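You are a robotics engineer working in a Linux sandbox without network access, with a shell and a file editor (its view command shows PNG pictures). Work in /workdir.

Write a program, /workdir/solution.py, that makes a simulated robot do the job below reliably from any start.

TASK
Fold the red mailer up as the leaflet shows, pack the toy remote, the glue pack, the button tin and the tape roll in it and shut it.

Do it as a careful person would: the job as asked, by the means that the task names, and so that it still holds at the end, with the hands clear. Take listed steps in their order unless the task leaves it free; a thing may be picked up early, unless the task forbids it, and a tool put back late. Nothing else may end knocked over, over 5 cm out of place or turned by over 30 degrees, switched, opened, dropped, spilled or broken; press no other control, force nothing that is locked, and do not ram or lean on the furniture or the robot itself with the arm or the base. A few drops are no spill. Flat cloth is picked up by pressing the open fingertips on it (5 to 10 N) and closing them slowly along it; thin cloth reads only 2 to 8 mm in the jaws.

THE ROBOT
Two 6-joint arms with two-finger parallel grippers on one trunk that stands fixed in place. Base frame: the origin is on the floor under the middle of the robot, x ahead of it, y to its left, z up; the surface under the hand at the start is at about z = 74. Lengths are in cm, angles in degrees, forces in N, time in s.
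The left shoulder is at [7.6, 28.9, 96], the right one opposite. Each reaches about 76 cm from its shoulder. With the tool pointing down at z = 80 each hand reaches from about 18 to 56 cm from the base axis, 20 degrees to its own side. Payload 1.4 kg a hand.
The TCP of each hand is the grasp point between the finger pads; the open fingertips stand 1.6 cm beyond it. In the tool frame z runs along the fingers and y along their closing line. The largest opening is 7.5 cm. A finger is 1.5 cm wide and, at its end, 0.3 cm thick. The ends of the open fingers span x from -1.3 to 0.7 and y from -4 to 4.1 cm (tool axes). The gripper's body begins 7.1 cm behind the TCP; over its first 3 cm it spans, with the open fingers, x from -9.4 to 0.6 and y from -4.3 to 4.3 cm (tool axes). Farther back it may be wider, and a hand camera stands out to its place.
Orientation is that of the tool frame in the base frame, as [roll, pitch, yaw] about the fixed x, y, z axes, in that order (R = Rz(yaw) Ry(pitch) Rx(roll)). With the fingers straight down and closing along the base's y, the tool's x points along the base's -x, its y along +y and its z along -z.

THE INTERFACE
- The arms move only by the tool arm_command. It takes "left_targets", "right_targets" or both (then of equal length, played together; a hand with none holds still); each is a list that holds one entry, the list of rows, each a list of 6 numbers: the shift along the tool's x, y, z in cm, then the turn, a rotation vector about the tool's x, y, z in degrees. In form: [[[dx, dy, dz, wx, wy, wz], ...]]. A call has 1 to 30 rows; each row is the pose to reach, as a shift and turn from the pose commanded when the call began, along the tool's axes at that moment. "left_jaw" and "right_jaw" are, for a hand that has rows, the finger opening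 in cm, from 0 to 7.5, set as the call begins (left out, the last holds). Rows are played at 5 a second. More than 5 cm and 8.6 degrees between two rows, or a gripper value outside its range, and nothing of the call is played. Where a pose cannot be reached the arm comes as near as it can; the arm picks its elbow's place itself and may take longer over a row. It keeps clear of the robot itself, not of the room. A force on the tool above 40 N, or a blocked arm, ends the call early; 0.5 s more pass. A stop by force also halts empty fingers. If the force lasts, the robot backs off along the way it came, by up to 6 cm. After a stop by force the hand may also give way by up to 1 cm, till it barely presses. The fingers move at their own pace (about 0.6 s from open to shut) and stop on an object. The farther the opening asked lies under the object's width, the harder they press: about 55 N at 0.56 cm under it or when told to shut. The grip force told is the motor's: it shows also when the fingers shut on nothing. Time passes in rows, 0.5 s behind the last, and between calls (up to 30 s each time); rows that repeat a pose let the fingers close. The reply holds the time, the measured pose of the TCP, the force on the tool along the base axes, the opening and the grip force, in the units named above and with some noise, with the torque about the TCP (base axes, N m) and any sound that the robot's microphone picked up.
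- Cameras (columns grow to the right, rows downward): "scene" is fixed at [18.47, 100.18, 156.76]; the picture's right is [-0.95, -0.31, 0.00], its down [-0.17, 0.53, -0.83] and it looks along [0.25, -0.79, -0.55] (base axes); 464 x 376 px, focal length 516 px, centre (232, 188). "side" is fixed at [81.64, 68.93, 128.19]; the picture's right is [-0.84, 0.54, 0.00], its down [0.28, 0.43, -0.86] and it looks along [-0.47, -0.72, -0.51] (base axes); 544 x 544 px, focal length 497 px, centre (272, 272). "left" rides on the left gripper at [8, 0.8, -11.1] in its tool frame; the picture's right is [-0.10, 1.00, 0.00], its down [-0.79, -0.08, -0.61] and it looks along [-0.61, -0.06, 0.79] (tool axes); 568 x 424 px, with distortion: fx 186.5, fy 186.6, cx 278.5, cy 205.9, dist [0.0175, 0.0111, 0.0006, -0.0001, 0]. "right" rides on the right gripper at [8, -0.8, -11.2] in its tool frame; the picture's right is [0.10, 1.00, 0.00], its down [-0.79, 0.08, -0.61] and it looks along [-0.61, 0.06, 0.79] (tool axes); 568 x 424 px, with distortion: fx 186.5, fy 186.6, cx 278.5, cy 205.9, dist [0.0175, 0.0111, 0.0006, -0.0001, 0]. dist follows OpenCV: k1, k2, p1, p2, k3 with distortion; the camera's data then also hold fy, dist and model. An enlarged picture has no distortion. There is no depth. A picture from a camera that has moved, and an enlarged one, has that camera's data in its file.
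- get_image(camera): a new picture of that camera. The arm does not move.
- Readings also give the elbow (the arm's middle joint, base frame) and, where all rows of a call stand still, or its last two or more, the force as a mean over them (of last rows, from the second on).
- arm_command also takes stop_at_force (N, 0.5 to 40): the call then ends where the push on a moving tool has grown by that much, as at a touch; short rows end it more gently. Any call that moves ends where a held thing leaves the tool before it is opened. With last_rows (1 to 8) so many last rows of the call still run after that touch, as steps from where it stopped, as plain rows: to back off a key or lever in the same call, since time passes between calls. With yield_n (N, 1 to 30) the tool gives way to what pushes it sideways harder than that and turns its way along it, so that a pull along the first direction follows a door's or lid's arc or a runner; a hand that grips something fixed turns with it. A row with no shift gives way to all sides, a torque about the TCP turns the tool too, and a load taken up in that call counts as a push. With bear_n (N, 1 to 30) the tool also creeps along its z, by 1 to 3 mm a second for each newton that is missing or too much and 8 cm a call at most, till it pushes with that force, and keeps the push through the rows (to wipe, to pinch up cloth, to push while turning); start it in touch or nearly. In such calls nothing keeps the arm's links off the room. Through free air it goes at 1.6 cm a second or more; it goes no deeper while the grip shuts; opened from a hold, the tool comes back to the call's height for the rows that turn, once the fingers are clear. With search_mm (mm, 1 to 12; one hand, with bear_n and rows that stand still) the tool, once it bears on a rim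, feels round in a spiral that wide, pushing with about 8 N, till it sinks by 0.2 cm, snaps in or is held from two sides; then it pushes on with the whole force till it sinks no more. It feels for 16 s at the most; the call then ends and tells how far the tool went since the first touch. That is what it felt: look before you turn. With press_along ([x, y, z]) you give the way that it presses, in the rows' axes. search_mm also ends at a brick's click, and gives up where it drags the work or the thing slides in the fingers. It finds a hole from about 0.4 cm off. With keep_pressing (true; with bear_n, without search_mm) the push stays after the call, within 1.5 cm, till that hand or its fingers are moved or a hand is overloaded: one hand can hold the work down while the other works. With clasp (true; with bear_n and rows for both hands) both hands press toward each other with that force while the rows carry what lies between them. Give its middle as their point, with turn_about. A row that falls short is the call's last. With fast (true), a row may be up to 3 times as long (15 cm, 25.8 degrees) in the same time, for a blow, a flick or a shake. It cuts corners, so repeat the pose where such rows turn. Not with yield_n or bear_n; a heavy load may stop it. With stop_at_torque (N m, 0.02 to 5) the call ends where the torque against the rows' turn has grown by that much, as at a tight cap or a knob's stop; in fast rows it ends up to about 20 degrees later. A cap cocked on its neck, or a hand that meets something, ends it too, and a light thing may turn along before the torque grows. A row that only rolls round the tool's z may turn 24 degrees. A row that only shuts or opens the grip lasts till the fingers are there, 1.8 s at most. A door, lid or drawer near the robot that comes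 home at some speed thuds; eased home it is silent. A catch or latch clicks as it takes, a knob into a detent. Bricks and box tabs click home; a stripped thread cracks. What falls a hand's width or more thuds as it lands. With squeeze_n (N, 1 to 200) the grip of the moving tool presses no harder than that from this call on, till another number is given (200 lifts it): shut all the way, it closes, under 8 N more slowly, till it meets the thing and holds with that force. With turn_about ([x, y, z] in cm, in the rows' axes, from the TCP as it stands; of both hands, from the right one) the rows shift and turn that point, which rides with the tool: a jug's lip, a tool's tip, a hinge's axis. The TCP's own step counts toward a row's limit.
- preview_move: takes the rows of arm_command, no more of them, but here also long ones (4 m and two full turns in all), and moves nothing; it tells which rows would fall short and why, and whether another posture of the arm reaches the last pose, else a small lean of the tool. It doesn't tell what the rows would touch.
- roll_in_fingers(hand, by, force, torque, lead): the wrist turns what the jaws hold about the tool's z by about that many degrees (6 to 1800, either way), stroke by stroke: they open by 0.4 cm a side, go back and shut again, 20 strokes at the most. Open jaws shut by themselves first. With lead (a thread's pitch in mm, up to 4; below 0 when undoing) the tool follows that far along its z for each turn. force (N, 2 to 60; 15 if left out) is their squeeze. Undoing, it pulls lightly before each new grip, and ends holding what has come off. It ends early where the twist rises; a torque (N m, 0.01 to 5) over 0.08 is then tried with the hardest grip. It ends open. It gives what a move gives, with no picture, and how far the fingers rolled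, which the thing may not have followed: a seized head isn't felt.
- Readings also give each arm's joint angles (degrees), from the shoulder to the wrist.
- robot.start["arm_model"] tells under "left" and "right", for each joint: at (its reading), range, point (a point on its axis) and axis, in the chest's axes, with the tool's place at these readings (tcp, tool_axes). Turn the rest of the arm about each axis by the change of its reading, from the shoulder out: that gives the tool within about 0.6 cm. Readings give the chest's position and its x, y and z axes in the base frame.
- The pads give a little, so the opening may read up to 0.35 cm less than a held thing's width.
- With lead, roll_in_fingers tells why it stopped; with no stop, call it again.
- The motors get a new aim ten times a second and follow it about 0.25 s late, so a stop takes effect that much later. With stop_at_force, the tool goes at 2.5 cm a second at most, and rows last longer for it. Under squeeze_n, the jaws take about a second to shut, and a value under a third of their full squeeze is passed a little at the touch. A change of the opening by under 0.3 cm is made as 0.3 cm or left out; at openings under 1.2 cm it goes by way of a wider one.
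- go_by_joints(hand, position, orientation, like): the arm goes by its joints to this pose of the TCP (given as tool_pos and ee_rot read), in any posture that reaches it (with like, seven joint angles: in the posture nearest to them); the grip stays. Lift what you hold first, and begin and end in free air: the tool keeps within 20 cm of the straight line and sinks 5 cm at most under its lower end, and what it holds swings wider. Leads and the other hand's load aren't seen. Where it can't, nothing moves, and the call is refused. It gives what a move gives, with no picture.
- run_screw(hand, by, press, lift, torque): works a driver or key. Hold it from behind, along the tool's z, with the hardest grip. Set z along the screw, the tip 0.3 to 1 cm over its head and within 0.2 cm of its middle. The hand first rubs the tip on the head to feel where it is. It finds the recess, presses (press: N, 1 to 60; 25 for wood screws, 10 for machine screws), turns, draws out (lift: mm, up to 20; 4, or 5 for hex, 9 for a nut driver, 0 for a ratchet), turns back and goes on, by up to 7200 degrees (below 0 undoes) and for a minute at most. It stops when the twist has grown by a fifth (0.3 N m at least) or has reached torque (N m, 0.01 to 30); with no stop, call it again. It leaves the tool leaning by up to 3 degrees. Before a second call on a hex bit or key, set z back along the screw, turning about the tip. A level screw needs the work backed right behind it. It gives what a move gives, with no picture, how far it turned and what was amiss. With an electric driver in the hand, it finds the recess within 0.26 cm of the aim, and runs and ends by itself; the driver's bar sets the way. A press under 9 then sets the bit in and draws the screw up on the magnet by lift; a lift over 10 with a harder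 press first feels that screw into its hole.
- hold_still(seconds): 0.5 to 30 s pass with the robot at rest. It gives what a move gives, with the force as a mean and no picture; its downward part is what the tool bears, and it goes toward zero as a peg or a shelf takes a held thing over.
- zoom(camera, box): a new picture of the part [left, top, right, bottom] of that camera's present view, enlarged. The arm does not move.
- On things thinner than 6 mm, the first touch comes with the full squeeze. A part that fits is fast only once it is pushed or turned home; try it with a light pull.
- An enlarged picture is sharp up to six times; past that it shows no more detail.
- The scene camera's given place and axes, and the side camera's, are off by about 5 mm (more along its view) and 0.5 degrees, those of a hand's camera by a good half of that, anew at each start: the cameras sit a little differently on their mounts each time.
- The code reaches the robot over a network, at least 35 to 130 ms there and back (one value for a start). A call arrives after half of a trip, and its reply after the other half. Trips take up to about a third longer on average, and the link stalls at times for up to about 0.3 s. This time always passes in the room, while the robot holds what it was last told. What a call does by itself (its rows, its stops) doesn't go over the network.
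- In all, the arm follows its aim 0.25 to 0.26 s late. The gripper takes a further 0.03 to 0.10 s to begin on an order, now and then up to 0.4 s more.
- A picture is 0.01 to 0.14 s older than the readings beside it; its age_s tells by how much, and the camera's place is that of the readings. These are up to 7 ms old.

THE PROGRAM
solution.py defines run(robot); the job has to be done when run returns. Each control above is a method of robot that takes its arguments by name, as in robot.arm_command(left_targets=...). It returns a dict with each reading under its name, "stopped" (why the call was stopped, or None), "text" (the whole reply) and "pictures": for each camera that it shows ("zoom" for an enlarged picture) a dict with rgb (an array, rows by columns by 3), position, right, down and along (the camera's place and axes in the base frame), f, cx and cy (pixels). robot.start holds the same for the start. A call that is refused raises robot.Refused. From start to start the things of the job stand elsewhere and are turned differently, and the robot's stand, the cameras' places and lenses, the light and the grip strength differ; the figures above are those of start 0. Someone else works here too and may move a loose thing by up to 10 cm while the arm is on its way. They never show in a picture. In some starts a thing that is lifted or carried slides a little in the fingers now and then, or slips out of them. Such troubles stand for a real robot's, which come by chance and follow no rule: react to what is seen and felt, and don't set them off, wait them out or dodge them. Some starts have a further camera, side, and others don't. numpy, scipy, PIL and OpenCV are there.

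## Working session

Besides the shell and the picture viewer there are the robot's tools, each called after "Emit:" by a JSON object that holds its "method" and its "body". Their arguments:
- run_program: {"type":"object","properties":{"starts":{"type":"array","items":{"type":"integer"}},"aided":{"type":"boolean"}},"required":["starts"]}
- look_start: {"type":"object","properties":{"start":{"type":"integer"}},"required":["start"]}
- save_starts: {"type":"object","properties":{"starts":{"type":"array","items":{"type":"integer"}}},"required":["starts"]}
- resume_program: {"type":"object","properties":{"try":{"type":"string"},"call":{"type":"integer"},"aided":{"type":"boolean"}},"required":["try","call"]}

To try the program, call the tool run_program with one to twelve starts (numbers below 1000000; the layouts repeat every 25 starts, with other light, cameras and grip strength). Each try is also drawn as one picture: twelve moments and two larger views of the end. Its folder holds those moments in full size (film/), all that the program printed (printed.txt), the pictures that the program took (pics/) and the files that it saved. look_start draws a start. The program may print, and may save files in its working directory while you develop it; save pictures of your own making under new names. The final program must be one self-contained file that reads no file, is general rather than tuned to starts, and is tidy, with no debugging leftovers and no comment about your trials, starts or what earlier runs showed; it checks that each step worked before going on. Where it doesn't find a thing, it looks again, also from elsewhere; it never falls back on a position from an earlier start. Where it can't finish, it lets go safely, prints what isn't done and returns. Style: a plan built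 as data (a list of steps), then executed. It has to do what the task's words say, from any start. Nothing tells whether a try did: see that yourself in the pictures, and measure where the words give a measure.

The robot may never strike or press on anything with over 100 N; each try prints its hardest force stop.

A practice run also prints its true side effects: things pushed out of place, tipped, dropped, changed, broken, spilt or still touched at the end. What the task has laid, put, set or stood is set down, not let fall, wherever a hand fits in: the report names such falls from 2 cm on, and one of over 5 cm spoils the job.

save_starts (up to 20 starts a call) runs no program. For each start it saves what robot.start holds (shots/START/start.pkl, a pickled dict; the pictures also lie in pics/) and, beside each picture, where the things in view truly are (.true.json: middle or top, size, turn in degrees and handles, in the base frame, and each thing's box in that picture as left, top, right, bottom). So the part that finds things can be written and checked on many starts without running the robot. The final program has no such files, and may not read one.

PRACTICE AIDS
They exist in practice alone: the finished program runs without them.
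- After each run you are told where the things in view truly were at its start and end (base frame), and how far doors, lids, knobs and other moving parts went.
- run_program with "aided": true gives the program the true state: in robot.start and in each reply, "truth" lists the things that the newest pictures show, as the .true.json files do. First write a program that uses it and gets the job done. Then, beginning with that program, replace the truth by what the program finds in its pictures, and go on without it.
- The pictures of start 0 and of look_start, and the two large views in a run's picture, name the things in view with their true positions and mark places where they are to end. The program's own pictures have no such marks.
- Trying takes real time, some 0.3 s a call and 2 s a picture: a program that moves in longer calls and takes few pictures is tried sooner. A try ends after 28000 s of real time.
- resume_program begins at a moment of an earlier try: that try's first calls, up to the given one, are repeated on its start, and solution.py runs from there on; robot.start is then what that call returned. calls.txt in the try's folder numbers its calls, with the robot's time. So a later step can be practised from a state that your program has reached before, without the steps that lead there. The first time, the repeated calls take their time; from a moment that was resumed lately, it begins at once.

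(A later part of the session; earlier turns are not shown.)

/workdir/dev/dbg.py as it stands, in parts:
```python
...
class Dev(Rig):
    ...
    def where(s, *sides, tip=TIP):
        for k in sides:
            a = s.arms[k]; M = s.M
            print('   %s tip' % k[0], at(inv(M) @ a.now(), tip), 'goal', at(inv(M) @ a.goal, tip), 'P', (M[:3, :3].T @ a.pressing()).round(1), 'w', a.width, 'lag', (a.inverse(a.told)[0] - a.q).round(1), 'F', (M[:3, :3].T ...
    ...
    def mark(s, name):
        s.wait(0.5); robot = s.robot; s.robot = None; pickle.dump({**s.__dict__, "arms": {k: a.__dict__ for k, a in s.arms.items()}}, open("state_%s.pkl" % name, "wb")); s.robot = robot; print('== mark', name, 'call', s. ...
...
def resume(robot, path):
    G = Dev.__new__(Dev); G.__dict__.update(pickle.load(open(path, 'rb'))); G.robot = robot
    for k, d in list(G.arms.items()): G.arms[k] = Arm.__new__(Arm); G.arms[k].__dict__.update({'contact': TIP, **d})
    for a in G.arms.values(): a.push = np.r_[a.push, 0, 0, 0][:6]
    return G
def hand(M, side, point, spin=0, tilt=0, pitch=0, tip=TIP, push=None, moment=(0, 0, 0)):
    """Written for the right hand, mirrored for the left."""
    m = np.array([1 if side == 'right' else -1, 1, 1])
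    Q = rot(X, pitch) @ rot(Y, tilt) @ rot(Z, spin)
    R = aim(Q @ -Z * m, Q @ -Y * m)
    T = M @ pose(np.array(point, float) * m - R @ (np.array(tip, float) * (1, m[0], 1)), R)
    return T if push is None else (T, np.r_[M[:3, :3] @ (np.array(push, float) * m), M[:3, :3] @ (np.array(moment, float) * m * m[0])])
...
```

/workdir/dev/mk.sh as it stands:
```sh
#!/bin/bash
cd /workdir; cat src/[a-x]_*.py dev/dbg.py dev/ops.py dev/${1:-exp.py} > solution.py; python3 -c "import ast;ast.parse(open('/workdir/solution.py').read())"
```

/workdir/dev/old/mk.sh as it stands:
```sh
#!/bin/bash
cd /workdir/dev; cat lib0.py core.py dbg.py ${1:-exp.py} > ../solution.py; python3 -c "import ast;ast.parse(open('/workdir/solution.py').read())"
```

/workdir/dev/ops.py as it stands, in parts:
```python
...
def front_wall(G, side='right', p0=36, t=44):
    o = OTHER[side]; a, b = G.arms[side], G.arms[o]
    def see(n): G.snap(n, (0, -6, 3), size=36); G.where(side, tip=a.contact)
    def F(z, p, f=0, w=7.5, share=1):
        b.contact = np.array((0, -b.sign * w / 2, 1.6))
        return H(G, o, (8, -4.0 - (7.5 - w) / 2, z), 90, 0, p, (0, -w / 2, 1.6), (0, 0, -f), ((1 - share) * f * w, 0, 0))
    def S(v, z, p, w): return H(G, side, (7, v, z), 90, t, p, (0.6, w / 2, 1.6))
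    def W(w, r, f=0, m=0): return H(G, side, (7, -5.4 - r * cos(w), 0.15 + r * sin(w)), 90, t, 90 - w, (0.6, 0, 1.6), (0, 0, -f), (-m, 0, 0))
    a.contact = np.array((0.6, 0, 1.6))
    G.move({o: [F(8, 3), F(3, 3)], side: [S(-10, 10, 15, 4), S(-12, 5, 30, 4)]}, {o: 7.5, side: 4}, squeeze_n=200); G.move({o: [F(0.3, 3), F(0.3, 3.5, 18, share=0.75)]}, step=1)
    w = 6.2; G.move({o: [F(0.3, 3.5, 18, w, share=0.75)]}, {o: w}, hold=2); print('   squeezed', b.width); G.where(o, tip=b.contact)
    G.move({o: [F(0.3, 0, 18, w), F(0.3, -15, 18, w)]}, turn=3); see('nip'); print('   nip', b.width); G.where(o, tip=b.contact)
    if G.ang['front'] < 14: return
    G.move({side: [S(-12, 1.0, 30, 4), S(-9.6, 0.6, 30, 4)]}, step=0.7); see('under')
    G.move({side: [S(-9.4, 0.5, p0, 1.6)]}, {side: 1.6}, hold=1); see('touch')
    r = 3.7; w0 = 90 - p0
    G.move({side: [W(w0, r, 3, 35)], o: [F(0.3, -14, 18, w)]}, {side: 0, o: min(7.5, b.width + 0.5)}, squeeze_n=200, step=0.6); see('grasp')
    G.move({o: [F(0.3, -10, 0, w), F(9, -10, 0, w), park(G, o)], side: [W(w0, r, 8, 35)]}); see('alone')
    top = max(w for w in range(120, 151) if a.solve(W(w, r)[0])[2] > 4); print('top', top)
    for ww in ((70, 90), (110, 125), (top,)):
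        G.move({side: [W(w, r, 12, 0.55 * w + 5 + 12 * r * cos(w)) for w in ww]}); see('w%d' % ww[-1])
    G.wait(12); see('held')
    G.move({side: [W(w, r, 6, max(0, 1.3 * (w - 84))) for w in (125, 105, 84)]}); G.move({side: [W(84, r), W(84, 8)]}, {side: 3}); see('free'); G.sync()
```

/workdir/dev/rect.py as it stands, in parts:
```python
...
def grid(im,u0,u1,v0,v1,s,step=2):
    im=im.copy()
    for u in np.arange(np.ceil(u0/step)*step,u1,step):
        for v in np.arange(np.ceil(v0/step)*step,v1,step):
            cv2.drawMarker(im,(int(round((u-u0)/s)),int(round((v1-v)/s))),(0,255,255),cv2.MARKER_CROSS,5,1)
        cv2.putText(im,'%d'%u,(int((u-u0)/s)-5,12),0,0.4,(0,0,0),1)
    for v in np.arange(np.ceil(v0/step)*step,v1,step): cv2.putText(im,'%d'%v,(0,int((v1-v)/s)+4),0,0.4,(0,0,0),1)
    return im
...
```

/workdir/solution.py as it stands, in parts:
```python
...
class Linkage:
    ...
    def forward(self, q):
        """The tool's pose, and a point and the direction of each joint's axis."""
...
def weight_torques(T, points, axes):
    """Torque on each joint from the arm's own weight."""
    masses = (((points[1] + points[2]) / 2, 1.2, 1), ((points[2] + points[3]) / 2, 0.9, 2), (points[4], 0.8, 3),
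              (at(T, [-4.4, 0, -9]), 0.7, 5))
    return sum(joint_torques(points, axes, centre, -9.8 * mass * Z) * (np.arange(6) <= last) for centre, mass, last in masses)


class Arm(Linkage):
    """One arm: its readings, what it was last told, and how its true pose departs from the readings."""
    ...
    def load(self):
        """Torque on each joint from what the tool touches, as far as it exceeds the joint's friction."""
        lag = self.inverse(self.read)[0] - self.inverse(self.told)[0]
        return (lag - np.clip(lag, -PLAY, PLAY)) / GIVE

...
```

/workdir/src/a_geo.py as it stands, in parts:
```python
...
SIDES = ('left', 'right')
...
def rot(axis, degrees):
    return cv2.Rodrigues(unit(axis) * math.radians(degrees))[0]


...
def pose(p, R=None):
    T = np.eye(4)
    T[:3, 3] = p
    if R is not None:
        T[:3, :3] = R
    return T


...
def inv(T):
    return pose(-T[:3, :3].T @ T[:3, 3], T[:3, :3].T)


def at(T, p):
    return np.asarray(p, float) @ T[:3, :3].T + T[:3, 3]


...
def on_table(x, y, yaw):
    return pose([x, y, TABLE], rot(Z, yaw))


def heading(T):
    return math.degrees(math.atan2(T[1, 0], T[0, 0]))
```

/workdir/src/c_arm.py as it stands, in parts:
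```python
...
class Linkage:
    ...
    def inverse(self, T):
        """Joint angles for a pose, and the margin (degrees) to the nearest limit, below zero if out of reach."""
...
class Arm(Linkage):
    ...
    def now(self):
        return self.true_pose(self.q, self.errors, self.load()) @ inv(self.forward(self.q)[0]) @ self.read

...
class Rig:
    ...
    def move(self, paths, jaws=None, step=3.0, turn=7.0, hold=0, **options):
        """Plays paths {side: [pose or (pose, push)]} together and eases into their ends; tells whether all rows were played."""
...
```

Emit:
{"method": "resume_program", "body": {"try": "025_start9", "call": 14, "aided": true}}

```text
start 9: the program ran to its end; ended at 41 s after 16 calls; force stops 0; side effects: mailer is still touched; mailer front is still touched; picture: runs/031_start9/film.png
truly, at the start (base frame, cm): red mailer middle [42.2, 4.6, 74.1], turned -92.0 degrees; toy remote middle [46.3, 36.3, 75.7], turned -5.0 degrees; red mailer inside top [42.6, 4.6, 74.3], turned -92.0 degrees; glue pack middle [49.2, -38.2, 75.8], turned -130.0 degrees; button tin middle [39.8, -32.4, 75.8], turned -122.0 degrees; tape roll middle [33.4, 37.8, 75.7], turned 83.0 degrees; red mailer right front ear middle [33.6, -8.0, 74.1], turned to -0.0 degrees (shut 90.0, open 0.0); red mailer right wall top middle [41.7, -12.4, 74.1], turned to 0.0 degrees (shut 90.0, open 0.0); red mailer right outer wall middle [41.8, -9.2, 74.1], turned to -0.0 degrees (shut 90.0, open 0.0); red mailer right inner wall middle [41.5, -15.6, 74.1], turned to 0.0 degrees (shut 90.0, open 0.0); red mailer left front ear middle [34.5, 17.7, 74.1], turned to -0.0 degrees (shut 90.0, open 0.0); red mailer front wall middle [34.0, 4.9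, 74.1], turned to -0.0 degrees (shut 90.0, open 0.0); red mailer right back ear middle [50.0, -8.6, 74.1], turned to 0.0 degrees (shut 90.0, open 0.0); red mailer left outer wall middle [42.7, 18.3, 74.1], turned to -0.0 degrees (shut 90.0, open 0.0); red mailer left wall top middle [42.8, 21.6, 74.1], turned to 0.0 degrees (shut 90.0, open 0.0); red mailer left inner wall middle [42.9, 24.7, 74.1], turned to 0.0 degrees (shut 90.0, open 0.0)
truly, at the end (base frame, cm): red mailer middle [38.8, 2.5, 74.1], turned -90.0 degrees; toy remote middle [46.3, 36.3, 75.7], turned -5.0 degrees; red mailer inside top [39.2, 2.5, 74.3], turned -90.0 degrees; glue pack middle [49.2, -38.2, 75.8], turned -130.0 degrees; button tin middle [39.8, -32.4, 75.8], turned -122.0 degrees; tape roll middle [33.4, 37.8, 75.7], turned 83.0 degrees; red mailer right front ear middle [30.6, -10.3, 74.6], turned to 0.0 degrees (shut 90.0, open 0.0); red mailer left front ear middle [30.6, 15.4, 74.6], turned to 0.0 degrees (shut 90.0, open 0.0); red mailer front wall middle [30.5, 2.5, 74.6], turned to 8.6 degrees (shut 90.0, open 0.0); red mailer left outer wall middle [38.8, 16.3, 74.2], turned to 0.1 degrees (shut 90.0, open 0.0); red mailer right outer wall middle [38.8, -11.2, 74.2], turned to 0.1 degrees (shut 90.0, open 0.0); red mailer right wall top middle [38.8, -14.5, 74.2], turned to 0.0 degrees (shut 90.0, open 0.0); red mailer left wall top middle [38.8, 19.5, 74.2], turned to -0.0 degrees (shut 90.0, open 0.0); red mailer right inner wall middle [38.8, -17.7, 74.2], turned to -0.0 degrees (shut 90.0, open 0.0); red mailer left inner wall middle [38.8, 22.7, 74.2], turned to -0.0 degrees (shut 90.0, open 0.0); red mailer left back ear middle [46.9, 15.4, 74.2], turned to 0.0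 degrees (shut 90.0, open 0.0)
truly, parts that move: red mailer right front ear turns from 90 (shut) to 0 (open) degrees: -0 at the start, -0 to -0 on the way, 0 at the end; red mailer right wall top turns from 90 (shut) to 0 (open) degrees: 0 at the start, 0 to 0 on the way, 0 at the end; red mailer right outer wall turns from 90 (shut) to 0 (open) degrees: -0 at the start, -0 to 0.1 on the way, 0.1 at the end; red mailer right inner wall turns from 90 (shut) to 0 (open) degrees: 0 at the start, 0 to 0 on the way, -0 at the end; red mailer left front ear turns from 90 (shut) to 0 (open) degrees: -0 at the start, -0 to -0 on the way, 0 at the end; red mailer front wall turns from 90 (shut) to 0 (open) degrees: -0 at the start, -0 to 8.6 on the way, 8.6 at the end; red mailer right back ear turns from 90 (shut) to 0 (open) degrees: 0 at the start, 0 to 0 on the way, 0 at the end; red mailer left outer wall turns from 90 (shut) to 0 (open) degrees: -0 at the start, -0 to 0.1 on the way, 0.1 at the end
  [18 down]  (39.0, 2.5, 74.1, -90.0, 0)
   l tip [-8.18 -4.26  0.24] goal [-8.  -4.   0.3] P [  0.4   1.3 -16.1] w 7.45 lag [ 0.4  4.7  3.1 -2.6 -5.1  0.5] F [-0.2  3.7 23.5]
      outer [ -8.15 -11.73  -0.1 ]
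  [20 squeezed]  (38.8, 2.5, 74.2, -90.0, 0)
   l tip [-8.11 -4.98  0.18] goal [-8.   -4.65  0.3 ] P [  0.1   1.2 -17. ] w 6.26 lag [ 0.2  4.4  2.6 -2.2 -4.8  0.5] F [ 1.4  2.9 19.4]
      outer [ -8.1  -11.2   -0.13]
  [22 p3]  (38.8, 2.5, 74.2, -90.0, 0)
   l tip [-8.08 -4.95  0.2 ] goal [-8.   -4.65  0.3 ] P [ -0.    0.7 -17.8] w 6.26 lag [ 0.2  4.4  2.8 -1.3 -5.8  0.4] F [-0.8  2.2 21. ]
      outer [ -8.08 -11.17  -0.11]
  [24 p3]  (38.8, 2.5, 74.2, -90.0, 0)
   l tip [-8.21 -4.9   0.18] goal [-8.   -4.65  0.3 ] P [  0.    0.4 -18.9] w 6.26 lag [-0.2  4.7  1.6 -0.4 -6.6 -0.5] F [-0.9 -2.  19.5]
      outer [ -8.2  -11.12  -0.08]
  [26 p2] front=1 (38.8, 2.5, 74.2, -90.0, 0)
   l tip [-8.29 -4.84  0.19] goal [-8.   -4.65  0.3 ] P [ -0.1   0.5 -20.3] w 6.26 lag [-0.6  4.6  1.6 -0.6 -7.1 -1.2] F [-0.6 -3.5 18.4]
      outer [ -8.27 -11.07  -0.02]
  [28 p0] front=3 (38.8, 2.5, 74.1, -90.0, 0)
   l tip [-8.3  -4.85  0.21] goal [-8.   -4.65  0.3 ] P [ -0.2   0.3 -20.2] w 6.26 lag [-0.7  4.9  1.3 -0.8 -6.7 -1.5] F [-0.7 -3.7 19.6]
      outer [ -8.27 -11.08   0.18]
  [30 p-5] front=9 (38.8, 2.5, 74.1, -90.0, 0)
   l tip [-8.33 -4.84  0.21] goal [-8.   -4.65  0.3 ] P [ -0.1   0.2 -20.2] w 6.23 lag [-0.8  4.6  1.6 -3.  -5.7 -1.8] F [-1.1 -4.5 19.3]
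      outer [ -8.29 -11.03   0.76]
```

```bash
cd /workdir/runs/031_start9; python3 - <<'EOF'
from PIL import Image
import glob
fs=sorted(glob.glob('s0*.png')); fs=[fs[i] for i in (0,1,5,6)]
ims=[Image.open(f).rotate(180) for f in fs]; w,h=ims[0].size
o=Image.new('RGB',(2*w,2*h))
for i,m in enumerate(ims): o.paste(m,(i%2*w,i//2*h))
o.save('/tmp/a.png')
EOF
```

```text
(no output)
```

View /tmp/a.png

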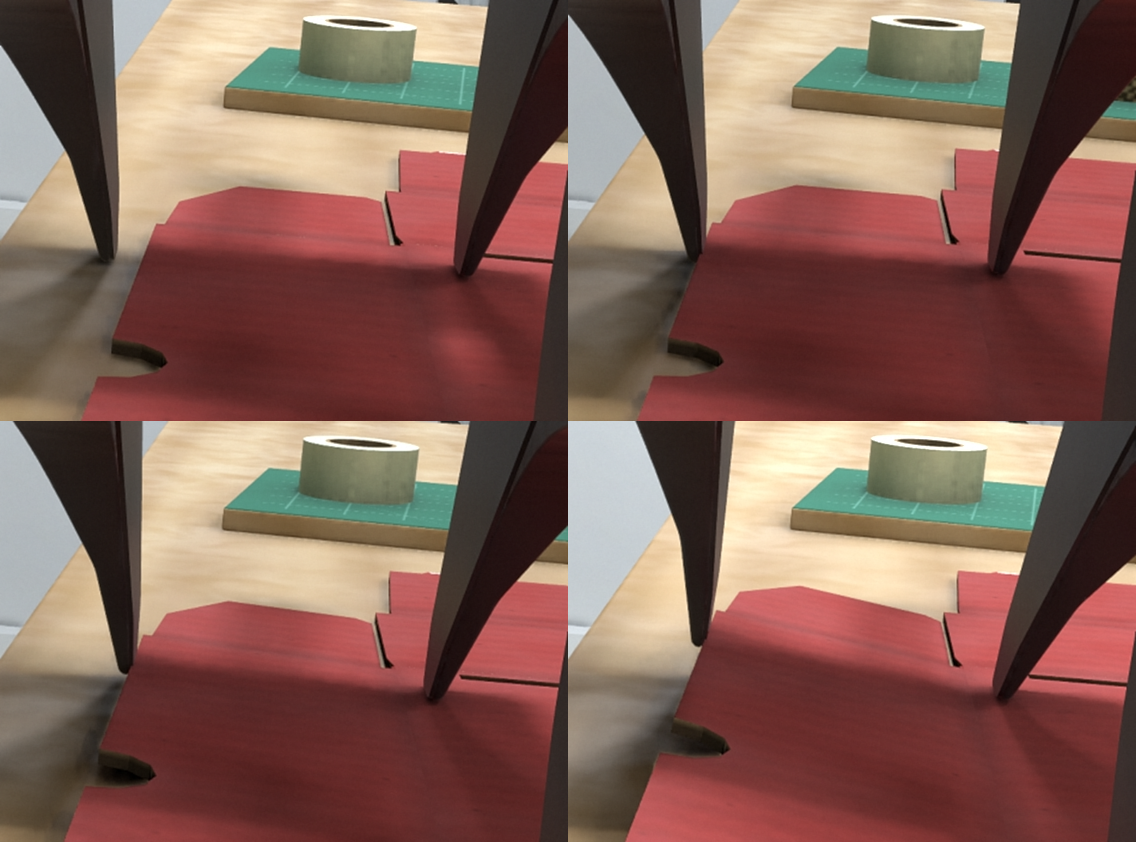

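```bash
cd /workdir; python3 - <<'EOF'
s=open('dev/ops.py').read()
old=s[s.index("    G.move({o: [F(8, 3), F(3, 3)]"):s.index("    if G.ang['front'] < 14")]
new='''    G.move({o: [F(8, 3), F(3, 3)], side: [S(-10, 10, 15, 4), S(-12, 5, 30, 4)]}, {o: 7.5, side: 4}, squeeze_n=200); G.move({o: [F(0.3, 3), F(0.3, 3.5, 22, share=0.8)]}, step=1)
    pc = math.degrees(math.asin((inv(G.M) @ b.now())[1, 2])); print('   contact pitch', pc); G.where(o, tip=b.contact)
    G.move({o: [F(0.3, pc + 0.6, 22)]})
    for w in (6.6, 6.05):
        G.move({o: [F(0.3, pc + 0.6, 22, w)]}, {o: w}, hold=1); G.where(o, tip=b.contact)
    G.move({o: [F(0.3, 0, 22, w), F(0.3, -15, 22, w)]}, turn=3); see('nip'); G.where(o, tip=b.contact)
'''
s=s.replace(old,new).replace("-4.0 - (7.5 - w) / 2","-3.95 - (7.5 - w) / 3")
open('dev/ops.py','w').write(s)
EOF
cat > dev/exp.py <<'EOF'
def run(robot):
    G = resume(robot, '/workdir/runs/025_start9/state_drag.pkl')
    front_wall(G); G.mark('front')
EOF
bash dev/mk.sh; python3 dev/dry.py 9 39 2.5 -90 | grep -E "IK|ARMS|Error|top"
```

```text
  ARMS call 15 gap 2.6 row 15
top 140
```

Emit:
{"method": "resume_program", "body": {"try": "025_start9", "call": 14, "aided": true}}

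```text
start 9: the program ran to its end; ended at 73 s after 27 calls; force stops 0; side effects: none; picture: runs/032_start9/film.png
truly, at the start (base frame, cm): red mailer middle [42.2, 4.6, 74.1], turned -92.0 degrees; toy remote middle [46.3, 36.3, 75.7], turned -5.0 degrees; red mailer inside top [42.6, 4.6, 74.3], turned -92.0 degrees; glue pack middle [49.2, -38.2, 75.8], turned -130.0 degrees; button tin middle [39.8, -32.4, 75.8], turned -122.0 degrees; tape roll middle [33.4, 37.8, 75.7], turned 83.0 degrees; red mailer right front ear middle [33.6, -8.0, 74.1], turned to -0.0 degrees (shut 90.0, open 0.0); red mailer right wall top middle [41.7, -12.4, 74.1], turned to 0.0 degrees (shut 90.0, open 0.0); red mailer right outer wall middle [41.8, -9.2, 74.1], turned to -0.0 degrees (shut 90.0, open 0.0); red mailer right inner wall middle [41.5, -15.6, 74.1], turned to 0.0 degrees (shut 90.0, open 0.0); red mailer left front ear middle [34.5, 17.7, 74.1], turned to -0.0 degrees (shut 90.0, open 0.0); red mailer front wall middle [34.0, 4.9, 74.1], turned to -0.0 degrees (shut 90.0, open 0.0); red mailer right back ear middle [50.0, -8.6, 74.1], turned to 0.0 degrees (shut 90.0, open 0.0); red mailer left outer wall middle [42.7, 18.3, 74.1], turned to -0.0 degrees (shut 90.0, open 0.0); red mailer left wall top middle [42.8, 21.6, 74.1], turned to 0.0 degrees (shut 90.0, open 0.0); red mailer left inner wall middle [42.9, 24.7, 74.1], turned to 0.0 degrees (shut 90.0, open 0.0)
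truly, at the end (base frame, cm): red mailer middle [37.9, 3.1, 74.2], turned -89.0 degrees; toy remote middle [46.3, 36.3, 75.7], turned -5.0 degrees; red mailer inside top [38.3, 3.1, 74.3], turned -89.0 degrees; glue pack middle [49.2, -38.2, 75.8], turned -130.0 degrees; button tin middle [39.8, -32.4, 75.8], turned -122.0 degrees; tape roll middle [33.4, 37.8, 75.7], turned 83.0 degrees; red mailer right front ear middle [32.4, -9.9, 76.9], turned to -1.1 degrees (shut 90.0, open 0.0); red mailer front wall middle [32.2, 3.0, 77.0], turned to 82.8 degrees (shut 90.0, open 0.0); red mailer right outer wall middle [38.2, -10.7, 74.2], turned to 0.0 degrees (shut 90.0, open 0.0); red mailer right wall top middle [38.2, -13.9, 74.2], turned to 0.0 degrees (shut 90.0, open 0.0); red mailer right inner wall middle [38.3, -17.1, 74.2], turned to 0.0 degrees (shut 90.0, open 0.0); red mailer right back ear middle [46.3, -9.7, 74.2], turned to 0.0 degrees (shut 90.0, open 0.0); red mailer back wall middle [46.3, 3.2, 74.2], turned to -0.0 degrees (shut 90.0, open 0.0); red mailer left inner wall middle [37.6, 23.2, 74.2], turned to 0.0 degrees (shut 90.0, open 0.0); red mailer left front ear middle [32.0, 15.8, 76.9], turned to -1.1 degrees (shut 90.0, open 0.0); red mailer left wall top middle [37.7, 20.0, 74.2], turned to 0.0 degrees (shut 90.0, open 0.0)
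truly, parts that move: red mailer right front ear turns from 90 (shut) to 0 (open) degrees: -0 at the start, -6.6 to -0 on the way, -1.1 at the end; red mailer right wall top turns from 90 (shut) to 0 (open) degrees: 0 at the start, -0.1 to 0 on the way, 0 at the end; red mailer right outer wall turns from 90 (shut) to 0 (open) degrees: -0 at the start, -0 to 0.2 on the way, 0 at the end; red mailer right inner wall turns from 90 (shut) to 0 (open) degrees: 0 at the start, -0.1 to 0 on the way, 0 at the end; red mailer left front ear turns from 90 (shut) to 0 (open) degrees: -0 at the start, -6.6 to -0 on the way, -1.1 at the end; red mailer front wall turns from 90 (shut) to 0 (open) degrees: -0 at the start, -0 to 139.2 on the way, 82.8 at the end; red mailer right back ear turns from 90 (shut) to 0 (open) degrees: 0 at the start, 0 to 0 on the way, 0 at the end; red mailer left outer wall turns from 90 (shut) to 0 (open) degrees: -0 at the start, -0 to 0.7 on the way, 0.7 at the end
.5 -2.7 -6.6  0.5] F [-0.3  4.4 25.7]
   l tip [-8.17 -4.25  0.23] goal [-8.   -4.25  0.3 ] P [  0.3   0.1 -22.1] w 6.7 lag [-0.3  5.6  2.5 -0.5 -7.9 -0.6] F [-1.2 -1.9 22. ]
   l tip [-8.15 -4.61  0.23] goal [-8.   -4.43  0.3 ] P [  0.2   0.5 -22.9] w 6.34 lag [-0.4  5.5  2.6 -1.3 -7.3 -0.7] F [ 0.3 -1.2 23.9]
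  [21 nip] front=19 (38.9, 2.5, 74.1, -90.0, 0)
   r tip [  7.27 -10.54   5.53] goal [  7.   -10.27   6.  ] P [ 0.6 -0.5  1.5] w 4.0 lag [ 0.1  0.4  0.6 -1.   0.3 -0.8] F [1.  0.2 3.6]
   l tip [-8.23 -4.71  0.36] goal [-8.   -4.43  0.3 ] P [ -0.2   0.1 -23.8] w 6.23 lag [-1.   6.   1.6 -7.6 -4.2 -3. ] F [-0.9 -4.3 23.1]
  [23 under] front=20 (38.9, 2.5, 74.1, -90.0, 0)
   r tip [ 6.9  -8.73  1.14] goal [ 7.   -7.87  1.6 ] P [1.1 0.8 1.7] w 4.0 lag [-0.6  1.1 -0.9 -0.9  0.5 -1.1] F [ 1.  -5.3  3.8]
  !! call 24 stopped in row 4 (right hand): the held thing left the tool; the commanded pose is now the measured one
  [25 touch] front=21 (39.3, 2.6, 74.2, -89.0, 0)
   r tip [ 7.19 -9.25  0.87] goal [ 7.18 -9.26  0.87] P [-2.6  1.9 -3.5] w 1.62 lag [-0.  0.  0. -0.  0. -0.] F [ 0.5 -0.2  0.3]
  [27 grasp] front=33 LBE=1 LO=1 (40.4, 3.3, 74.4, -87.0, 2)
   r tip [ 6.77 -7.88  2.97] goal [ 7.   -7.57  3.14] P [ 1.7 -1.9 -1.8] w 0.43 lag [-0.6 -0.6 -0.1  5.1 -1.   2.1] F [-0.8 -2.2 -1.6]
  [29 alone] front=38 (40.1, 3.0, 74.1, -88.0, 0)
   r tip [ 6.9  -8.11  2.62] goal [ 7.   -7.57  3.14] P [ 3.  -3.  -3.9] w 0.43 lag [-0.6  1.6  1.4  9.3 -0.8  2.5] F [-1.4 -1.6  3.9]
top 140
  [31 w90] front=71 (40.1, 3.0, 74.1, -88.0, 0)
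   r tip [ 6.75 -5.81  4.62] goal [ 7.   -5.4   3.85] P [ -0.   -0.8 -12.2] w 0.43 lag [-0.3  5.1  2.3  5.7  4.4  1.2] F [ 2.3 -5.5 20.1]
  [33 w125] front=122 (40.2, 3.0, 74.1, -88.0, 0)
   r tip [ 6.33 -1.54  4.42] goal [ 7.   -3.28  3.18] P [  0.2  -3.1 -12.4] w 0.22 lag [ 0.2  5.6  1.6 -0.1  7.3 -1.7] F [ 0.3  0.4 16.1]
  [35 w140] front=139 LFE=-4 RFE=-4 (39.5, 2.9, 74.1, -90.0, 0)
   r tip [ 6.34 -1.24  3.5 ] goal [ 7.   -2.57  2.53] P [  0.2  -3.8 -12.7] w 0.22 lag [ 0.3  4.9  1.5 -4.5  8.3 -3.4] F [ 0.2 -1.9 14.5]
  [37 held] front=139 LFE=-7 RFE=-7 (39.5, 2.9, 74.1, -90.0, 0)
   r tip [ 6.34 -1.23  3.46] goal [ 7.   -2.57  2.53] P [  0.1  -4.  -12.9] w 0.22 lag [ 0.4  4.7  1.7 -4.7  8.4 -3.3] F [-1.2 -1.2 13.8]
  [40 free] front=83 LFE=-1 RFE=-1 (37.9, 3.1, 74.2, -89.0, 0)
   r tip [ 6.97 -6.13  8.1 ] goal [ 7.   -6.24  8.11] P [ 0.8 -0.4  1.6] w 2.99 lag [ 0.2 -1.5 -0.9  1.   0.1 -0.3] F [ 1.4  0.2 -4.3]
== mark front call 41
```

```bash
cd /workdir; cp runs/032_start9/state_front.pkl dev/state_front32.pkl; cat > dev/fric.py <<'EOF'
def run(robot):
    G = Dev(robot); rng = np.random.default_rng(1); out = []; M = on_table(39, 0, -90)
    for i in range(14):
        P = {}
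        for k in SIDES:
            while True:
                T = hand(M, k, (rng.uniform(13, 20), rng.uniform(-11, 12), rng.uniform(8, 13)), rng.choice([0, 90]), rng.uniform(0, 40), rng.uniform(-40, 30))
                if G.arms[k].inverse(T)[1] > 12 and at(T, G.arms[k].wrist)[0] > 19: break
            P[k] = T
        for j in range(4):
            q0 = {k: a.q for k, a in G.arms.items()}
            G.move(P, step=3 if j == 0 else (1, 0.6, 1.5)[j - 1], turn=7 if j == 0 else 3)
            out.append({k: dict(q0=q0[k], q=a.q, plan=a.planned, told=a.inverse(a.told)[0], head=a.heading.copy(), j=j, read=a.inverse(a.read)[0]) for k, a in G.arms.items()})
            P = {k: pose(T[:3, 3] + rng.normal(0, 1.2, 3), rot(rng.normal(size=3), 3) @ T[:3, :3]) for k, T in P.items()}
    pickle.dump(out, open('fric.pkl', 'wb'))
EOF
bash dev/mk.sh fric.py; python3 dev/dry.py 9 | grep -E "IK|ARMS|Error|top"
```

```text
(no output)
```

Emit:
{"method": "run_program", "body": {"starts": [9,3,16], "aided": true}}

```text
start 9: the program ran to its end; ended at 115 s after 56 calls; force stops 0; side effects: none; picture: runs/033_start9/film.png
truly, at the start (base frame, cm): red mailer middle [42.2, 4.6, 74.1], turned -92.0 degrees; toy remote middle [46.3, 36.3, 75.7], turned -5.0 degrees; red mailer inside top [42.6, 4.6, 74.3], turned -92.0 degrees; glue pack middle [49.2, -38.2, 75.8], turned -130.0 degrees; button tin middle [39.8, -32.4, 75.8], turned -122.0 degrees; tape roll middle [33.4, 37.8, 75.7], turned 83.0 degrees; red mailer right front ear middle [33.6, -8.0, 74.1], turned to -0.0 degrees (shut 90.0, open 0.0); red mailer right wall top middle [41.7, -12.4, 74.1], turned to 0.0 degrees (shut 90.0, open 0.0); red mailer right outer wall middle [41.8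, -9.2, 74.1], turned to -0.0 degrees (shut 90.0, open 0.0); red mailer right inner wall middle [41.5, -15.6, 74.1], turned to 0.0 degrees (shut 90.0, open 0.0); red mailer left front ear middle [34.5, 17.7, 74.1], turned to -0.0 degrees (shut 90.0, open 0.0); red mailer front wall middle [34.0, 4.9, 74.1], turned to -0.0 degrees (shut 90.0, open 0.0); red mailer right back ear middle [50.0, -8.6, 74.1], turned to 0.0 degrees (shut 90.0, open 0.0); red mailer left outer wall middle [42.7, 18.3, 74.1], turned to -0.0 degrees (shut 90.0, open 0.0); red mailer left wall top middle [42.8, 21.6, 74.1], turned to 0.0 degrees (shut 90.0, open 0.0); red mailer left inner wall middle [42.9, 24.7, 74.1], turned to 0.0 degrees (shut 90.0, open 0.0)
truly, at the end (base frame, cm): red mailer middle [42.2, 4.6, 74.1], turned -92.0 degrees; toy remote middle [46.3, 36.3, 75.7], turned -5.0 degrees; red mailer inside top [42.6, 4.6, 74.3], turned -92.0 degrees; glue pack middle [49.2, -38.2, 75.8], turned -130.0 degrees; button tin middle [39.8, -32.4, 75.8], turned -122.0 degrees; tape roll middle [33.4, 37.8, 75.7], turned 83.0 degrees; red mailer left front ear middle [34.5, 17.7, 74.1], turned to -0.0 degrees (shut 90.0, open 0.0); red mailer left outer wall middle [42.7, 18.3, 74.1], turned to -0.0 degrees (shut 90.0, open 0.0); red mailer left wall top middle [42.8, 21.6, 74.1], turned to 0.0 degrees (shut 90.0, open 0.0); red mailer left inner wall middle [42.9, 24.7, 74.1], turned to 0.0 degrees (shut 90.0, open 0.0); red mailer right front ear middle [33.6, -8.0, 74.1], turned to -0.0 degrees (shut 90.0, open 0.0); red mailer right inner wall middle [41.5, -15.6, 74.1], turned to 0.0 degrees (shut 90.0, open 0.0); red mailer right wall top middle [41.7, -12.4, 74.1], turned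 to 0.0 degrees (shut 90.0, open 0.0); red mailer front wall middle [34.0, 4.9, 74.1], turned to -0.0 degrees (shut 90.0, open 0.0); red mailer right outer wall middle [41.8, -9.2, 74.1], turned to -0.0 degrees (shut 90.0, open 0.0); red mailer left back ear middle [50.8, 17.2, 74.1], turned to 0.0 degrees (shut 90.0, open 0.0)
truly, parts that move: red mailer right front ear turns from 90 (shut) to 0 (open) degrees: -0 at the start, -0 to -0 on the way, -0 at the end; red mailer right wall top turns from 90 (shut) to 0 (open) degrees: 0 at the start, 0 to 0 on the way, 0 at the end; red mailer right outer wall turns from 90 (shut) to 0 (open) degrees: -0 at the start, -0 to -0 on the way, -0 at the end; red mailer right inner wall turns from 90 (shut) to 0 (open) degrees: 0 at the start, 0 to 0 on the way, 0 at the end; red mailer left front ear turns from 90 (shut) to 0 (open) degrees: -0 at the start, -0 to -0 on the way, -0 at the end; red mailer front wall turns from 90 (shut) to 0 (open) degrees: -0 at the start, -0 to -0 on the way, -0 at the end; red mailer right back ear turns from 90 (shut) to 0 (open) degrees: 0 at the start, 0 to 0 on the way, 0 at the end; red mailer left outer wall turns from 90 (shut) to 0 (open) degrees: -0 at the start, -0 to -0 on the way, -0 at the end

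start 3: the program ran to its end; ended at 118 s after 56 calls; force stops 0; side effects: none; picture: runs/033_start3/film.png
truly, at the start (base frame, cm): red mailer middle [38.8, -1.6, 74.1], turned -68.0 degrees; toy remote middle [60.8, 41.3, 75.7], turned 68.0 degrees; red mailer inside top [39.1, -1.4, 74.3], turned -68.0 degrees; glue pack middle [45.5, -34.9, 75.8], turned -104.0 degrees; button tin middle [34.5, -33.7, 75.8], turned -96.0 degrees; tape roll middle [55.5, 29.4, 75.7], turned 156.0 degrees; red mailer right front ear middle [36.1, -16.6, 74.1], turned to -0.0 degrees (shut 90.0, open 0.0); red mailer front wall middle [31.1, -4.7, 74.1], turned to -0.0 degrees (shut 90.0, open 0.0); red mailer right outer wall middle [44.0, -14.3, 74.1], turned to -0.0 degrees (shut 90.0, open 0.0); red mailer right wall top middle [45.2, -17.3, 74.1], turned to 0.0 degrees (shut 90.0, open 0.0); red mailer right inner wall middle [46.4, -20.2, 74.1], turned to 0.0 degrees (shut 90.0, open 0.0); red mailer left front ear middle [26.3, 7.2, 74.1], turned to -0.0 degrees (shut 90.0, open 0.0); red mailer right back ear middle [51.2, -10.4, 74.1], turned to 0.0 degrees (shut 90.0, open 0.0); red mailer back wall middle [46.5, 1.6, 74.1], turned to -0.0 degrees (shut 90.0, open 0.0); red mailer left outer wall middle [33.6, 11.2, 74.1], turned to -0.0 degrees (shut 90.0, open 0.0); goods board middle [39.5, -34.2, 74.4], turned -96.0 degrees
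truly, at the end (base frame, cm): red mailer middle [38.8, -1.6, 74.1], turned -68.0 degrees; toy remote middle [60.8, 41.3, 75.7], turned 68.0 degrees; red mailer inside top [39.1, -1.4, 74.3], turned -68.0 degrees; glue pack middle [45.5, -34.9, 75.8], turned -104.0 degrees; button tin middle [34.5, -33.7, 75.8], turned -96.0 degrees; tape roll middle [55.5, 29.4, 75.7], turned 156.0 degrees; red mailer left inner wall middle [31.1, 17.1, 74.1], turned to 0.0 degrees (shut 90.0, open 0.0); red mailer left wall top middle [32.3, 14.1, 74.1], turned to 0.0 degrees (shut 90.0, open 0.0); red mailer left outer wall middle [33.6, 11.2, 74.1], turned to -0.0 degrees (shut 90.0, open 0.0); red mailer left back ear middle [41.5, 13.4, 74.1], turned to 0.0 degrees (shut 90.0, open 0.0); red mailer right front ear middle [36.1, -16.6, 74.1], turned to -0.0 degrees (shut 90.0, open 0.0); red mailer left front ear middle [26.3, 7.2, 74.1], turned to -0.0 degrees (shut 90.0, open 0.0); red mailer left lid wing middle [49.6, 15.6, 74.1], turned to 0.0 degrees (shut 90.0, open 0.0); red mailer front wall middle [31.1, -4.7, 74.1], turned to -0.0 degrees (shut 90.0, open 0.0); red mailer right outer wall middle [44.0, -14.3, 74.1], turned to -0.0 degrees (shut 90.0, open 0.0); red mailer right wall top middle [45.2, -17.3, 74.1], turned to 0.0 degrees (shut 90.0, open 0.0)
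truly, parts that move: red mailer right front ear turns from 90 (shut) to 0 (open) degrees: -0 at the start, -0 to -0 on the way, -0 at the end; red mailer front wall turns from 90 (shut) to 0 (open) degrees: -0 at the start, -0 to -0 on the way, -0 at the end; red mailer right outer wall turns from 90 (shut) to 0 (open) degrees: -0 at the start, -0 to -0 on the way, -0 at the end; red mailer right wall top turns from 90 (shut) to 0 (open) degrees: 0 at the start, 0 to 0 on the way, 0 at the end; red mailer right inner wall turns from 90 (shut) to 0 (open) degrees: 0 at the start, 0 to 0 on the way, 0 at the end; red mailer left front ear turns from 90 (shut) to 0 (open) degrees: -0 at the start, -0 to -0 on the way, -0 at the end; red mailer right back ear turns from 90 (shut) to 0 (open) degrees: 0 at the start, 0 to 0 on the way, 0 at the end; red mailer back wall turns from 90 (shut) to 0 (open) degrees: -0 at the start, -0 to -0 on the way, -0 at the end

start 16: the program ran to its end; ended at 119 s after 56 calls; force stops 0; side effects: none; picture: runs/033_start16/film.png
truly, at the start (base frame, cm): red mailer middle [40.9, -9.4, 74.1], turned -97.0 degrees; toy remote middle [46.7, 30.8, 75.7], turned 129.0 degrees; red mailer inside top [41.3, -9.4, 74.3], turned -97.0 degrees; glue pack middle [35.8, -45.3, 75.8], turned 28.0 degrees; button tin middle [42.2, -54.2, 75.8], turned 36.0 degrees; tape roll middle [54.6, 20.4, 75.7], turned -143.0 degrees; red mailer right front ear middle [31.2, -21.1, 74.1], turned to -0.0 degrees (shut 90.0, open 0.0); red mailer right wall top middle [38.7, -26.2, 74.1], turned to 0.0 degrees (shut 90.0, open 0.0); red mailer right outer wall middle [39.2, -23.0, 74.1], turned to -0.0 degrees (shut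 90.0, open 0.0); red mailer right inner wall middle [38.3, -29.4, 74.1], turned to 0.0 degrees (shut 90.0, open 0.0); goods board middle [49.1, 27.6, 74.4], turned 37.0 degrees; red mailer front wall middle [32.7, -8.3, 74.1], turned to -0.0 degrees (shut 90.0, open 0.0); red mailer right back ear middle [47.4, -23.2, 74.1], turned to 0.0 degrees (shut 90.0, open 0.0); red mailer back wall middle [49.2, -10.4, 74.1], turned to -0.0 degrees (shut 90.0, open 0.0); red mailer right lid wing middle [55.8, -23.2, 74.1], turned to 0.0 degrees (shut 90.0, open 0.0); goods board middle [39.3, -50.2, 74.4], turned 36.0 degrees
truly, at the end (base frame, cm): red mailer middle [40.9, -9.4, 74.1], turned -97.0 degrees; toy remote middle [46.7, 30.8, 75.7], turned 129.0 degrees; red mailer inside top [41.3, -9.4, 74.3], turned -97.0 degrees; glue pack middle [35.8, -45.3, 75.8], turned 28.0 degrees; button tin middle [42.2, -54.2, 75.8], turned 36.0 degrees; tape roll middle [54.6, 20.4, 75.7], turned -143.0 degrees; red mailer left inner wall middle [43.5, 10.6, 74.1], turned to 0.0 degrees (shut 90.0, open 0.0); red mailer front wall middle [32.7, -8.3, 74.1], turned to -0.0 degrees (shut 90.0, open 0.0); red mailer right front ear middle [31.2, -21.1, 74.1], turned to -0.0 degrees (shut 90.0, open 0.0); red mailer left wall top middle [43.1, 7.5, 74.1], turned to 0.0 degrees (shut 90.0, open 0.0); red mailer left front ear middle [34.5, 4.4, 74.1], turned to -0.0 degrees (shut 90.0, open 0.0); red mailer right outer wall middle [39.2, -23.0, 74.1], turned to -0.0 degrees (shut 90.0, open 0.0); goods board middle [49.1, 27.6, 74.4], turned 37.0 degrees; red mailer left outer wall middle [42.7, 4.3, 74.1], turned to -0.0 degrees (shut 90.0, open 0.0); red mailer right wall top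 middle [38.7, -26.2, 74.1], turned to 0.0 degrees (shut 90.0, open 0.0); red mailer right inner wall middle [38.3, -29.4, 74.1], turned to 0.0 degrees (shut 90.0, open 0.0)
truly, parts that move: red mailer right front ear turns from 90 (shut) to 0 (open) degrees: -0 at the start, -0 to -0 on the way, -0 at the end; red mailer right wall top turns from 90 (shut) to 0 (open) degrees: 0 at the start, 0 to 0 on the way, 0 at the end; red mailer right outer wall turns from 90 (shut) to 0 (open) degrees: -0 at the start, -0 to -0 on the way, -0 at the end; red mailer right inner wall turns from 90 (shut) to 0 (open) degrees: 0 at the start, 0 to 0 on the way, 0 at the end; red mailer front wall turns from 90 (shut) to 0 (open) degrees: -0 at the start, -0 to -0 on the way, -0 at the end; red mailer right back ear turns from 90 (shut) to 0 (open) degrees: 0 at the start, 0 to 0 on the way, 0 at the end; red mailer back wall turns from 90 (shut) to 0 (open) degrees: -0 at the start, -0 to -0 on the way, -0 at the end; red mailer right lid wing turns from 90 (shut) to 0 (open) degrees: 0 at the start, 0 to 0 on the way, 0 at the end
```

```bash
cd /workdir; ls -la --time-style=full-iso runs/033_start*/fric.pkl solution.py | cut -c30-; cat > /tmp/f.py <<'EOF'
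import pickle,sys
sys.path.insert(0,'/workdir')
from solution import *
import matplotlib; matplotlib.use('Agg'); import matplotlib.pyplot as plt
fig,ax=plt.subplots(6,3,figsize=(15,13))
for c,n in enumerate((9,3,16)):
    st=pickle.load(open('shots/%d/start.pkl'%n,'rb')); D=pickle.load(open('runs/033_start%d/fric.pkl'%n,'rb'))
    for k,mk in (('left','o'),('right','x')):
        a=Arm(st,k); d=[r[k] for r in D]
        g=np.array([weight_torques(*a.forward(r['q'])) for r in d]); lag=np.array([r['told']-r['read'] for r in d]); h=np.array([r['head'] for r in d]); j=np.array([r['j'] for r in d])
        mv=np.array([r['plan']-r['q0'] for r in d])
        for i in range(6):
            ok=abs(mv[:,i])>0.4
            ax[i,c].scatter((g[:,i] if i else np.array([r['q'][0] for r in d]))[ok],lag[ok,i],c=j[ok],marker=mk,s=18,vmin=0,vmax=3); ax[i,c].grid(True)
plt.tight_layout(); plt.savefig('/tmp/a.png',dpi=80)
EOF
python3 /tmp/f.py
```

```text
3 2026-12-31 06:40:05.457875520 +0000 runs/033_start16/fric.pkl
3 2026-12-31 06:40:03.741659812 +0000 runs/033_start3/fric.pkl
3 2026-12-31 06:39:58.190515267 +0000 runs/033_start9/fric.pkl
3 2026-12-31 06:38:07.017471640 +0000 solution.pyTraceback (most recent call last):
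  File "/tmp/f.py", line 4, in <module>
    import matplotlib; matplotlib.use('Agg'); import matplotlib.pyplot as plt
    ^^^^^^^^^^^^^^^^^
ModuleNotFoundError: No module named 'matplotlib'
```

```bash
cd /workdir; cat > /tmp/f.py <<'EOF'
import pickle,sys
sys.path.insert(0,'/workdir')
from solution import *
for i in range(6):
  for c,n in enumerate((9,3,16)):
    st=pickle.load(open('shots/%d/start.pkl'%n,'rb')); D=pickle.load(open('runs/033_start%d/fric.pkl'%n,'rb'))
    for k in SIDES:
        a=Arm(st,k); d=[r[k] for r in D]
        g=np.array([weight_torques(*a.forward(r['q'])) for r in d])[:,i]; lag=np.array([r['told']-r['read'] for r in d])[:,i]; h=np.array([r['head'] for r in d])[:,i]; j=np.array([r['j'] for r in d])
        mv=np.array([r['plan']-r['q0'] for r in d])[:,i]; ok=(abs(mv)>0.5)&(abs(h)>0.99)
        A=np.c_[h,h*abs(g),np.ones(len(h)),g][ok]; x=np.linalg.lstsq(A,lag[ok],rcond=None)[0]; r=lag[ok]-A@x
        A2=A[:,[0,2]]; x2=np.linalg.lstsq(A2,lag[ok],rcond=None)[0]; r2=lag[ok]-A2@x2
        print('j%d'%(i+1),n,k[0],ok.sum(),'g %.1f..%.1f'%(g.min(),g.max()),x,'rms %.2f'%r.std(),'| const',x2,'rms %.2f'%r2.std(),'by speed',np.array([(r2*h[ok])[j[ok]==s].mean() for s in range(4)]))
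EOF
python3 /tmp/f.py
```

```text
j1 9 l 42 g 0.0..0.0 [ 0.45  0.   -0.03  0.  ] rms 0.11 | const [ 0.45 -0.03] rms 0.11 by speed [ 0.01 -0.03 -0.    0.03]
j1 9 r 46 g 0.0..0.0 [0.46 0.   0.01 0.  ] rms 0.10 | const [0.46 0.01] rms 0.10 by speed [ 0.02  0.   -0.01 -0.03]
j1 3 l 43 g 0.0..0.0 [ 0.33  0.   -0.05  0.  ] rms 0.16 | const [ 0.33 -0.05] rms 0.16 by speed [ 0.03  0.01 -0.14  0.07]
j1 3 r 45 g 0.0..0.0 [ 0.37  0.   -0.    0.  ] rms 0.13 | const [ 0.37 -0.  ] rms 0.13 by speed [ 0.   -0.04  0.02  0.03]
j1 16 l 43 g 0.0..0.0 [ 0.42  0.   -0.01  0.  ] rms 0.10 | const [ 0.42 -0.01] rms 0.10 by speed [-0.04  0.03  0.02  0.02]
j1 16 r 45 g 0.0..0.0 [ 0.31  0.   -0.    0.  ] rms 0.11 | const [ 0.31 -0.  ] rms 0.11 by speed [ 0.01  0.   -0.04  0.04]
j2 9 l 51 g 3.6..10.5 [ 0.28  0.11  0.02 -0.02] rms 0.15 | const [ 1.06 -0.06] rms 0.25 by speed [-0.07  0.09 -0.01 -0.  ]
j2 9 r 47 g 3.0..10.6 [ 0.53  0.09 -0.17  0.  ] rms 0.12 | const [ 1.2  -0.11] rms 0.21 by speed [ 0.01 -0.08  0.02  0.03]
j2 3 l 48 g 3.6..10.5 [ 0.27  0.12  0.12 -0.03] rms 0.21 | const [ 1.1  -0.05] rms 0.31 by speed [-0.03  0.   -0.03  0.08]
j2 3 r 50 g 3.0..10.6 [ 0.4   0.11  0.02 -0.02] rms 0.19 | const [ 1.16 -0.02] rms 0.27 by speed [-0.05 -0.06  0.06  0.05]
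j2 16 l 51 g 3.6..10.5 [ 0.1   0.13 -0.05 -0.02] rms 0.17 | const [ 1.08 -0.16] rms 0.30 by speed [-0.04  0.02  0.    0.02]
j2 16 r 48 g 3.0..10.7 [ 0.54  0.09  0.08 -0.03] rms 0.15 | const [ 1.15 -0.04] rms 0.22 by speed [-0.03 -0.03  0.04  0.02]
j3 9 l 51 g 4.0..5.4 [ 0.17  0.11 -0.39  0.05] rms 0.22 | const [ 0.7  -0.16] rms 0.23 by speed [-0.04  0.14 -0.08 -0.01]
j3 9 r 53 g 3.5..5.5 [-0.06  0.2  -0.41  0.05] rms 0.18 | const [ 0.88 -0.18] rms 0.21 by speed [ 0.02 -0.02  0.04 -0.05]
j3 3 l 51 g 4.0..5.4 [ 1.33 -0.1  -0.51  0.07] rms 0.27 | const [ 0.84 -0.17] rms 0.28 by speed [-0.03  0.   -0.01  0.03]
j3 3 r 52 g 3.5..5.5 [ 0.26  0.12  0.07 -0.06] rms 0.27 | const [ 0.8 -0.2] rms 0.27 by speed [-0.02 -0.16  0.1   0.09]
j3 16 l 51 g 4.0..5.4 [-0.3   0.23  0.19 -0.07] rms 0.25 | const [ 0.8  -0.14] rms 0.27 by speed [ 0.03  0.04 -0.08  0.01]
j3 16 r 53 g 3.5..5.5 [-0.04  0.18 -0.1  -0.  ] rms 0.21 | const [ 0.78 -0.1 ] rms 0.23 by speed [ 0.02 -0.09  0.03  0.04]
j4 9 l 52 g -0.3..1.1 [ 0.44  0.27  0.01 -0.16] rms 0.21 | const [ 0.62 -0.11] rms 0.24 by speed [-0.08  0.03 -0.    0.06]
j4 9 r 52 g -0.4..1.1 [ 0.55  0.26  0.08 -0.14] rms 0.21 | const [0.71 0.01] rms 0.23 by speed [ 0.04 -0.    0.   -0.04]
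j4 3 l 52 g -0.3..1.1 [ 0.59  0.26  0.1  -0.21] rms 0.26 | const [ 0.77 -0.04] rms 0.29 by speed [-0.07 -0.03  0.08  0.02]
j4 3 r 52 g -0.4..1.1 [ 0.58  0.18 -0.05  0.07] rms 0.24 | const [ 0.68 -0.02] rms 0.25 by speed [ 0.02 -0.16  0.08  0.03]
j4 16 l 52 g -0.3..1.1 [ 0.51  0.42  0.18 -0.22] rms 0.23 | const [0.78 0.02] rms 0.29 by speed [-0.03  0.    0.02  0.01]
j4 16 r 53 g -0.4..1.1 [ 0.53  0.24  0.05 -0.16] rms 0.22 | const [ 0.67 -0.02] rms 0.24 by speed [ 0.02 -0.11  0.09 -0.01]
j5 9 l 48 g -0.2..0.3 [ 0.7   1.1  -0.   -0.28] rms 0.14 | const [ 0.84 -0.02] rms 0.18 by speed [ 0.04 -0.   -0.01 -0.03]
j5 9 r 52 g 0.0..0.4 [ 0.58  1.12  0.01 -0.15] rms 0.12 | const [ 0.8  -0.07] rms 0.15 by speed [ 0.   -0.03  0.02  0.01]
j5 3 l 49 g -0.2..0.3 [ 0.56  1.04  0.02 -0.44] rms 0.14 | const [ 0.7  -0.02] rms 0.18 by speed [ 0.03  0.04 -0.05 -0.02]
j5 3 r 52 g 0.0..0.4 [ 0.62  1.26  0.04 -0.34] rms 0.15 | const [ 0.88 -0.08] rms 0.18 by speed [-0.01 -0.04  0.03  0.02]
j5 16 l 48 g -0.2..0.3 [ 0.56  0.96 -0.01 -0.11] rms 0.12 | const [ 0.69 -0.02] rms 0.15 by speed [-0.    0.03  0.   -0.03]
j5 16 r 50 g 0.0..0.4 [ 0.58  1.11 -0.04 -0.13] rms 0.12 | const [ 0.79 -0.11] rms 0.15 by speed [-0.02  0.01 -0.    0.02]
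j6 9 l 48 g -0.0..0.0 [   0.75 -121.69   -0.    -21.74] rms 0.15 | const [ 0.72 -0.  ] rms 0.15 by speed [ 0.03 -0.06  0.02 -0.01]
j6 9 r 52 g -0.0..0.0 [  0.61 245.02   0.05 145.9 ] rms 0.19 | const [0.66 0.06] rms 0.19 by speed [ 0.03 -0.01  0.04 -0.08]
j6 3 l 49 g -0.0..0.0 [   0.76 -127.48   -0.04 -273.43] rms 0.19 | const [ 0.74 -0.06] rms 0.19 by speed [ 0.02 -0.05 -0.01  0.03]
j6 3 r 53 g -0.0..0.0 [  0.65  46.55   0.09 460.04] rms 0.16 | const [0.65 0.09] rms 0.16 by speed [ 0.03 -0.05  0.06 -0.05]
j6 16 l 48 g -0.0..0.0 [   0.57 -364.94    0.04 -397.46] rms 0.15 | const [0.54 0.04] rms 0.15 by speed [ 0.07 -0.08 -0.01 -0.  ]
j6 16 r 51 g -0.0..0.0 [  0.58 341.02   0.02  11.84] rms 0.18 | const [0.59 0.02] rms 0.18 by speed [ 0.05 -0.04  0.02 -0.04]
```

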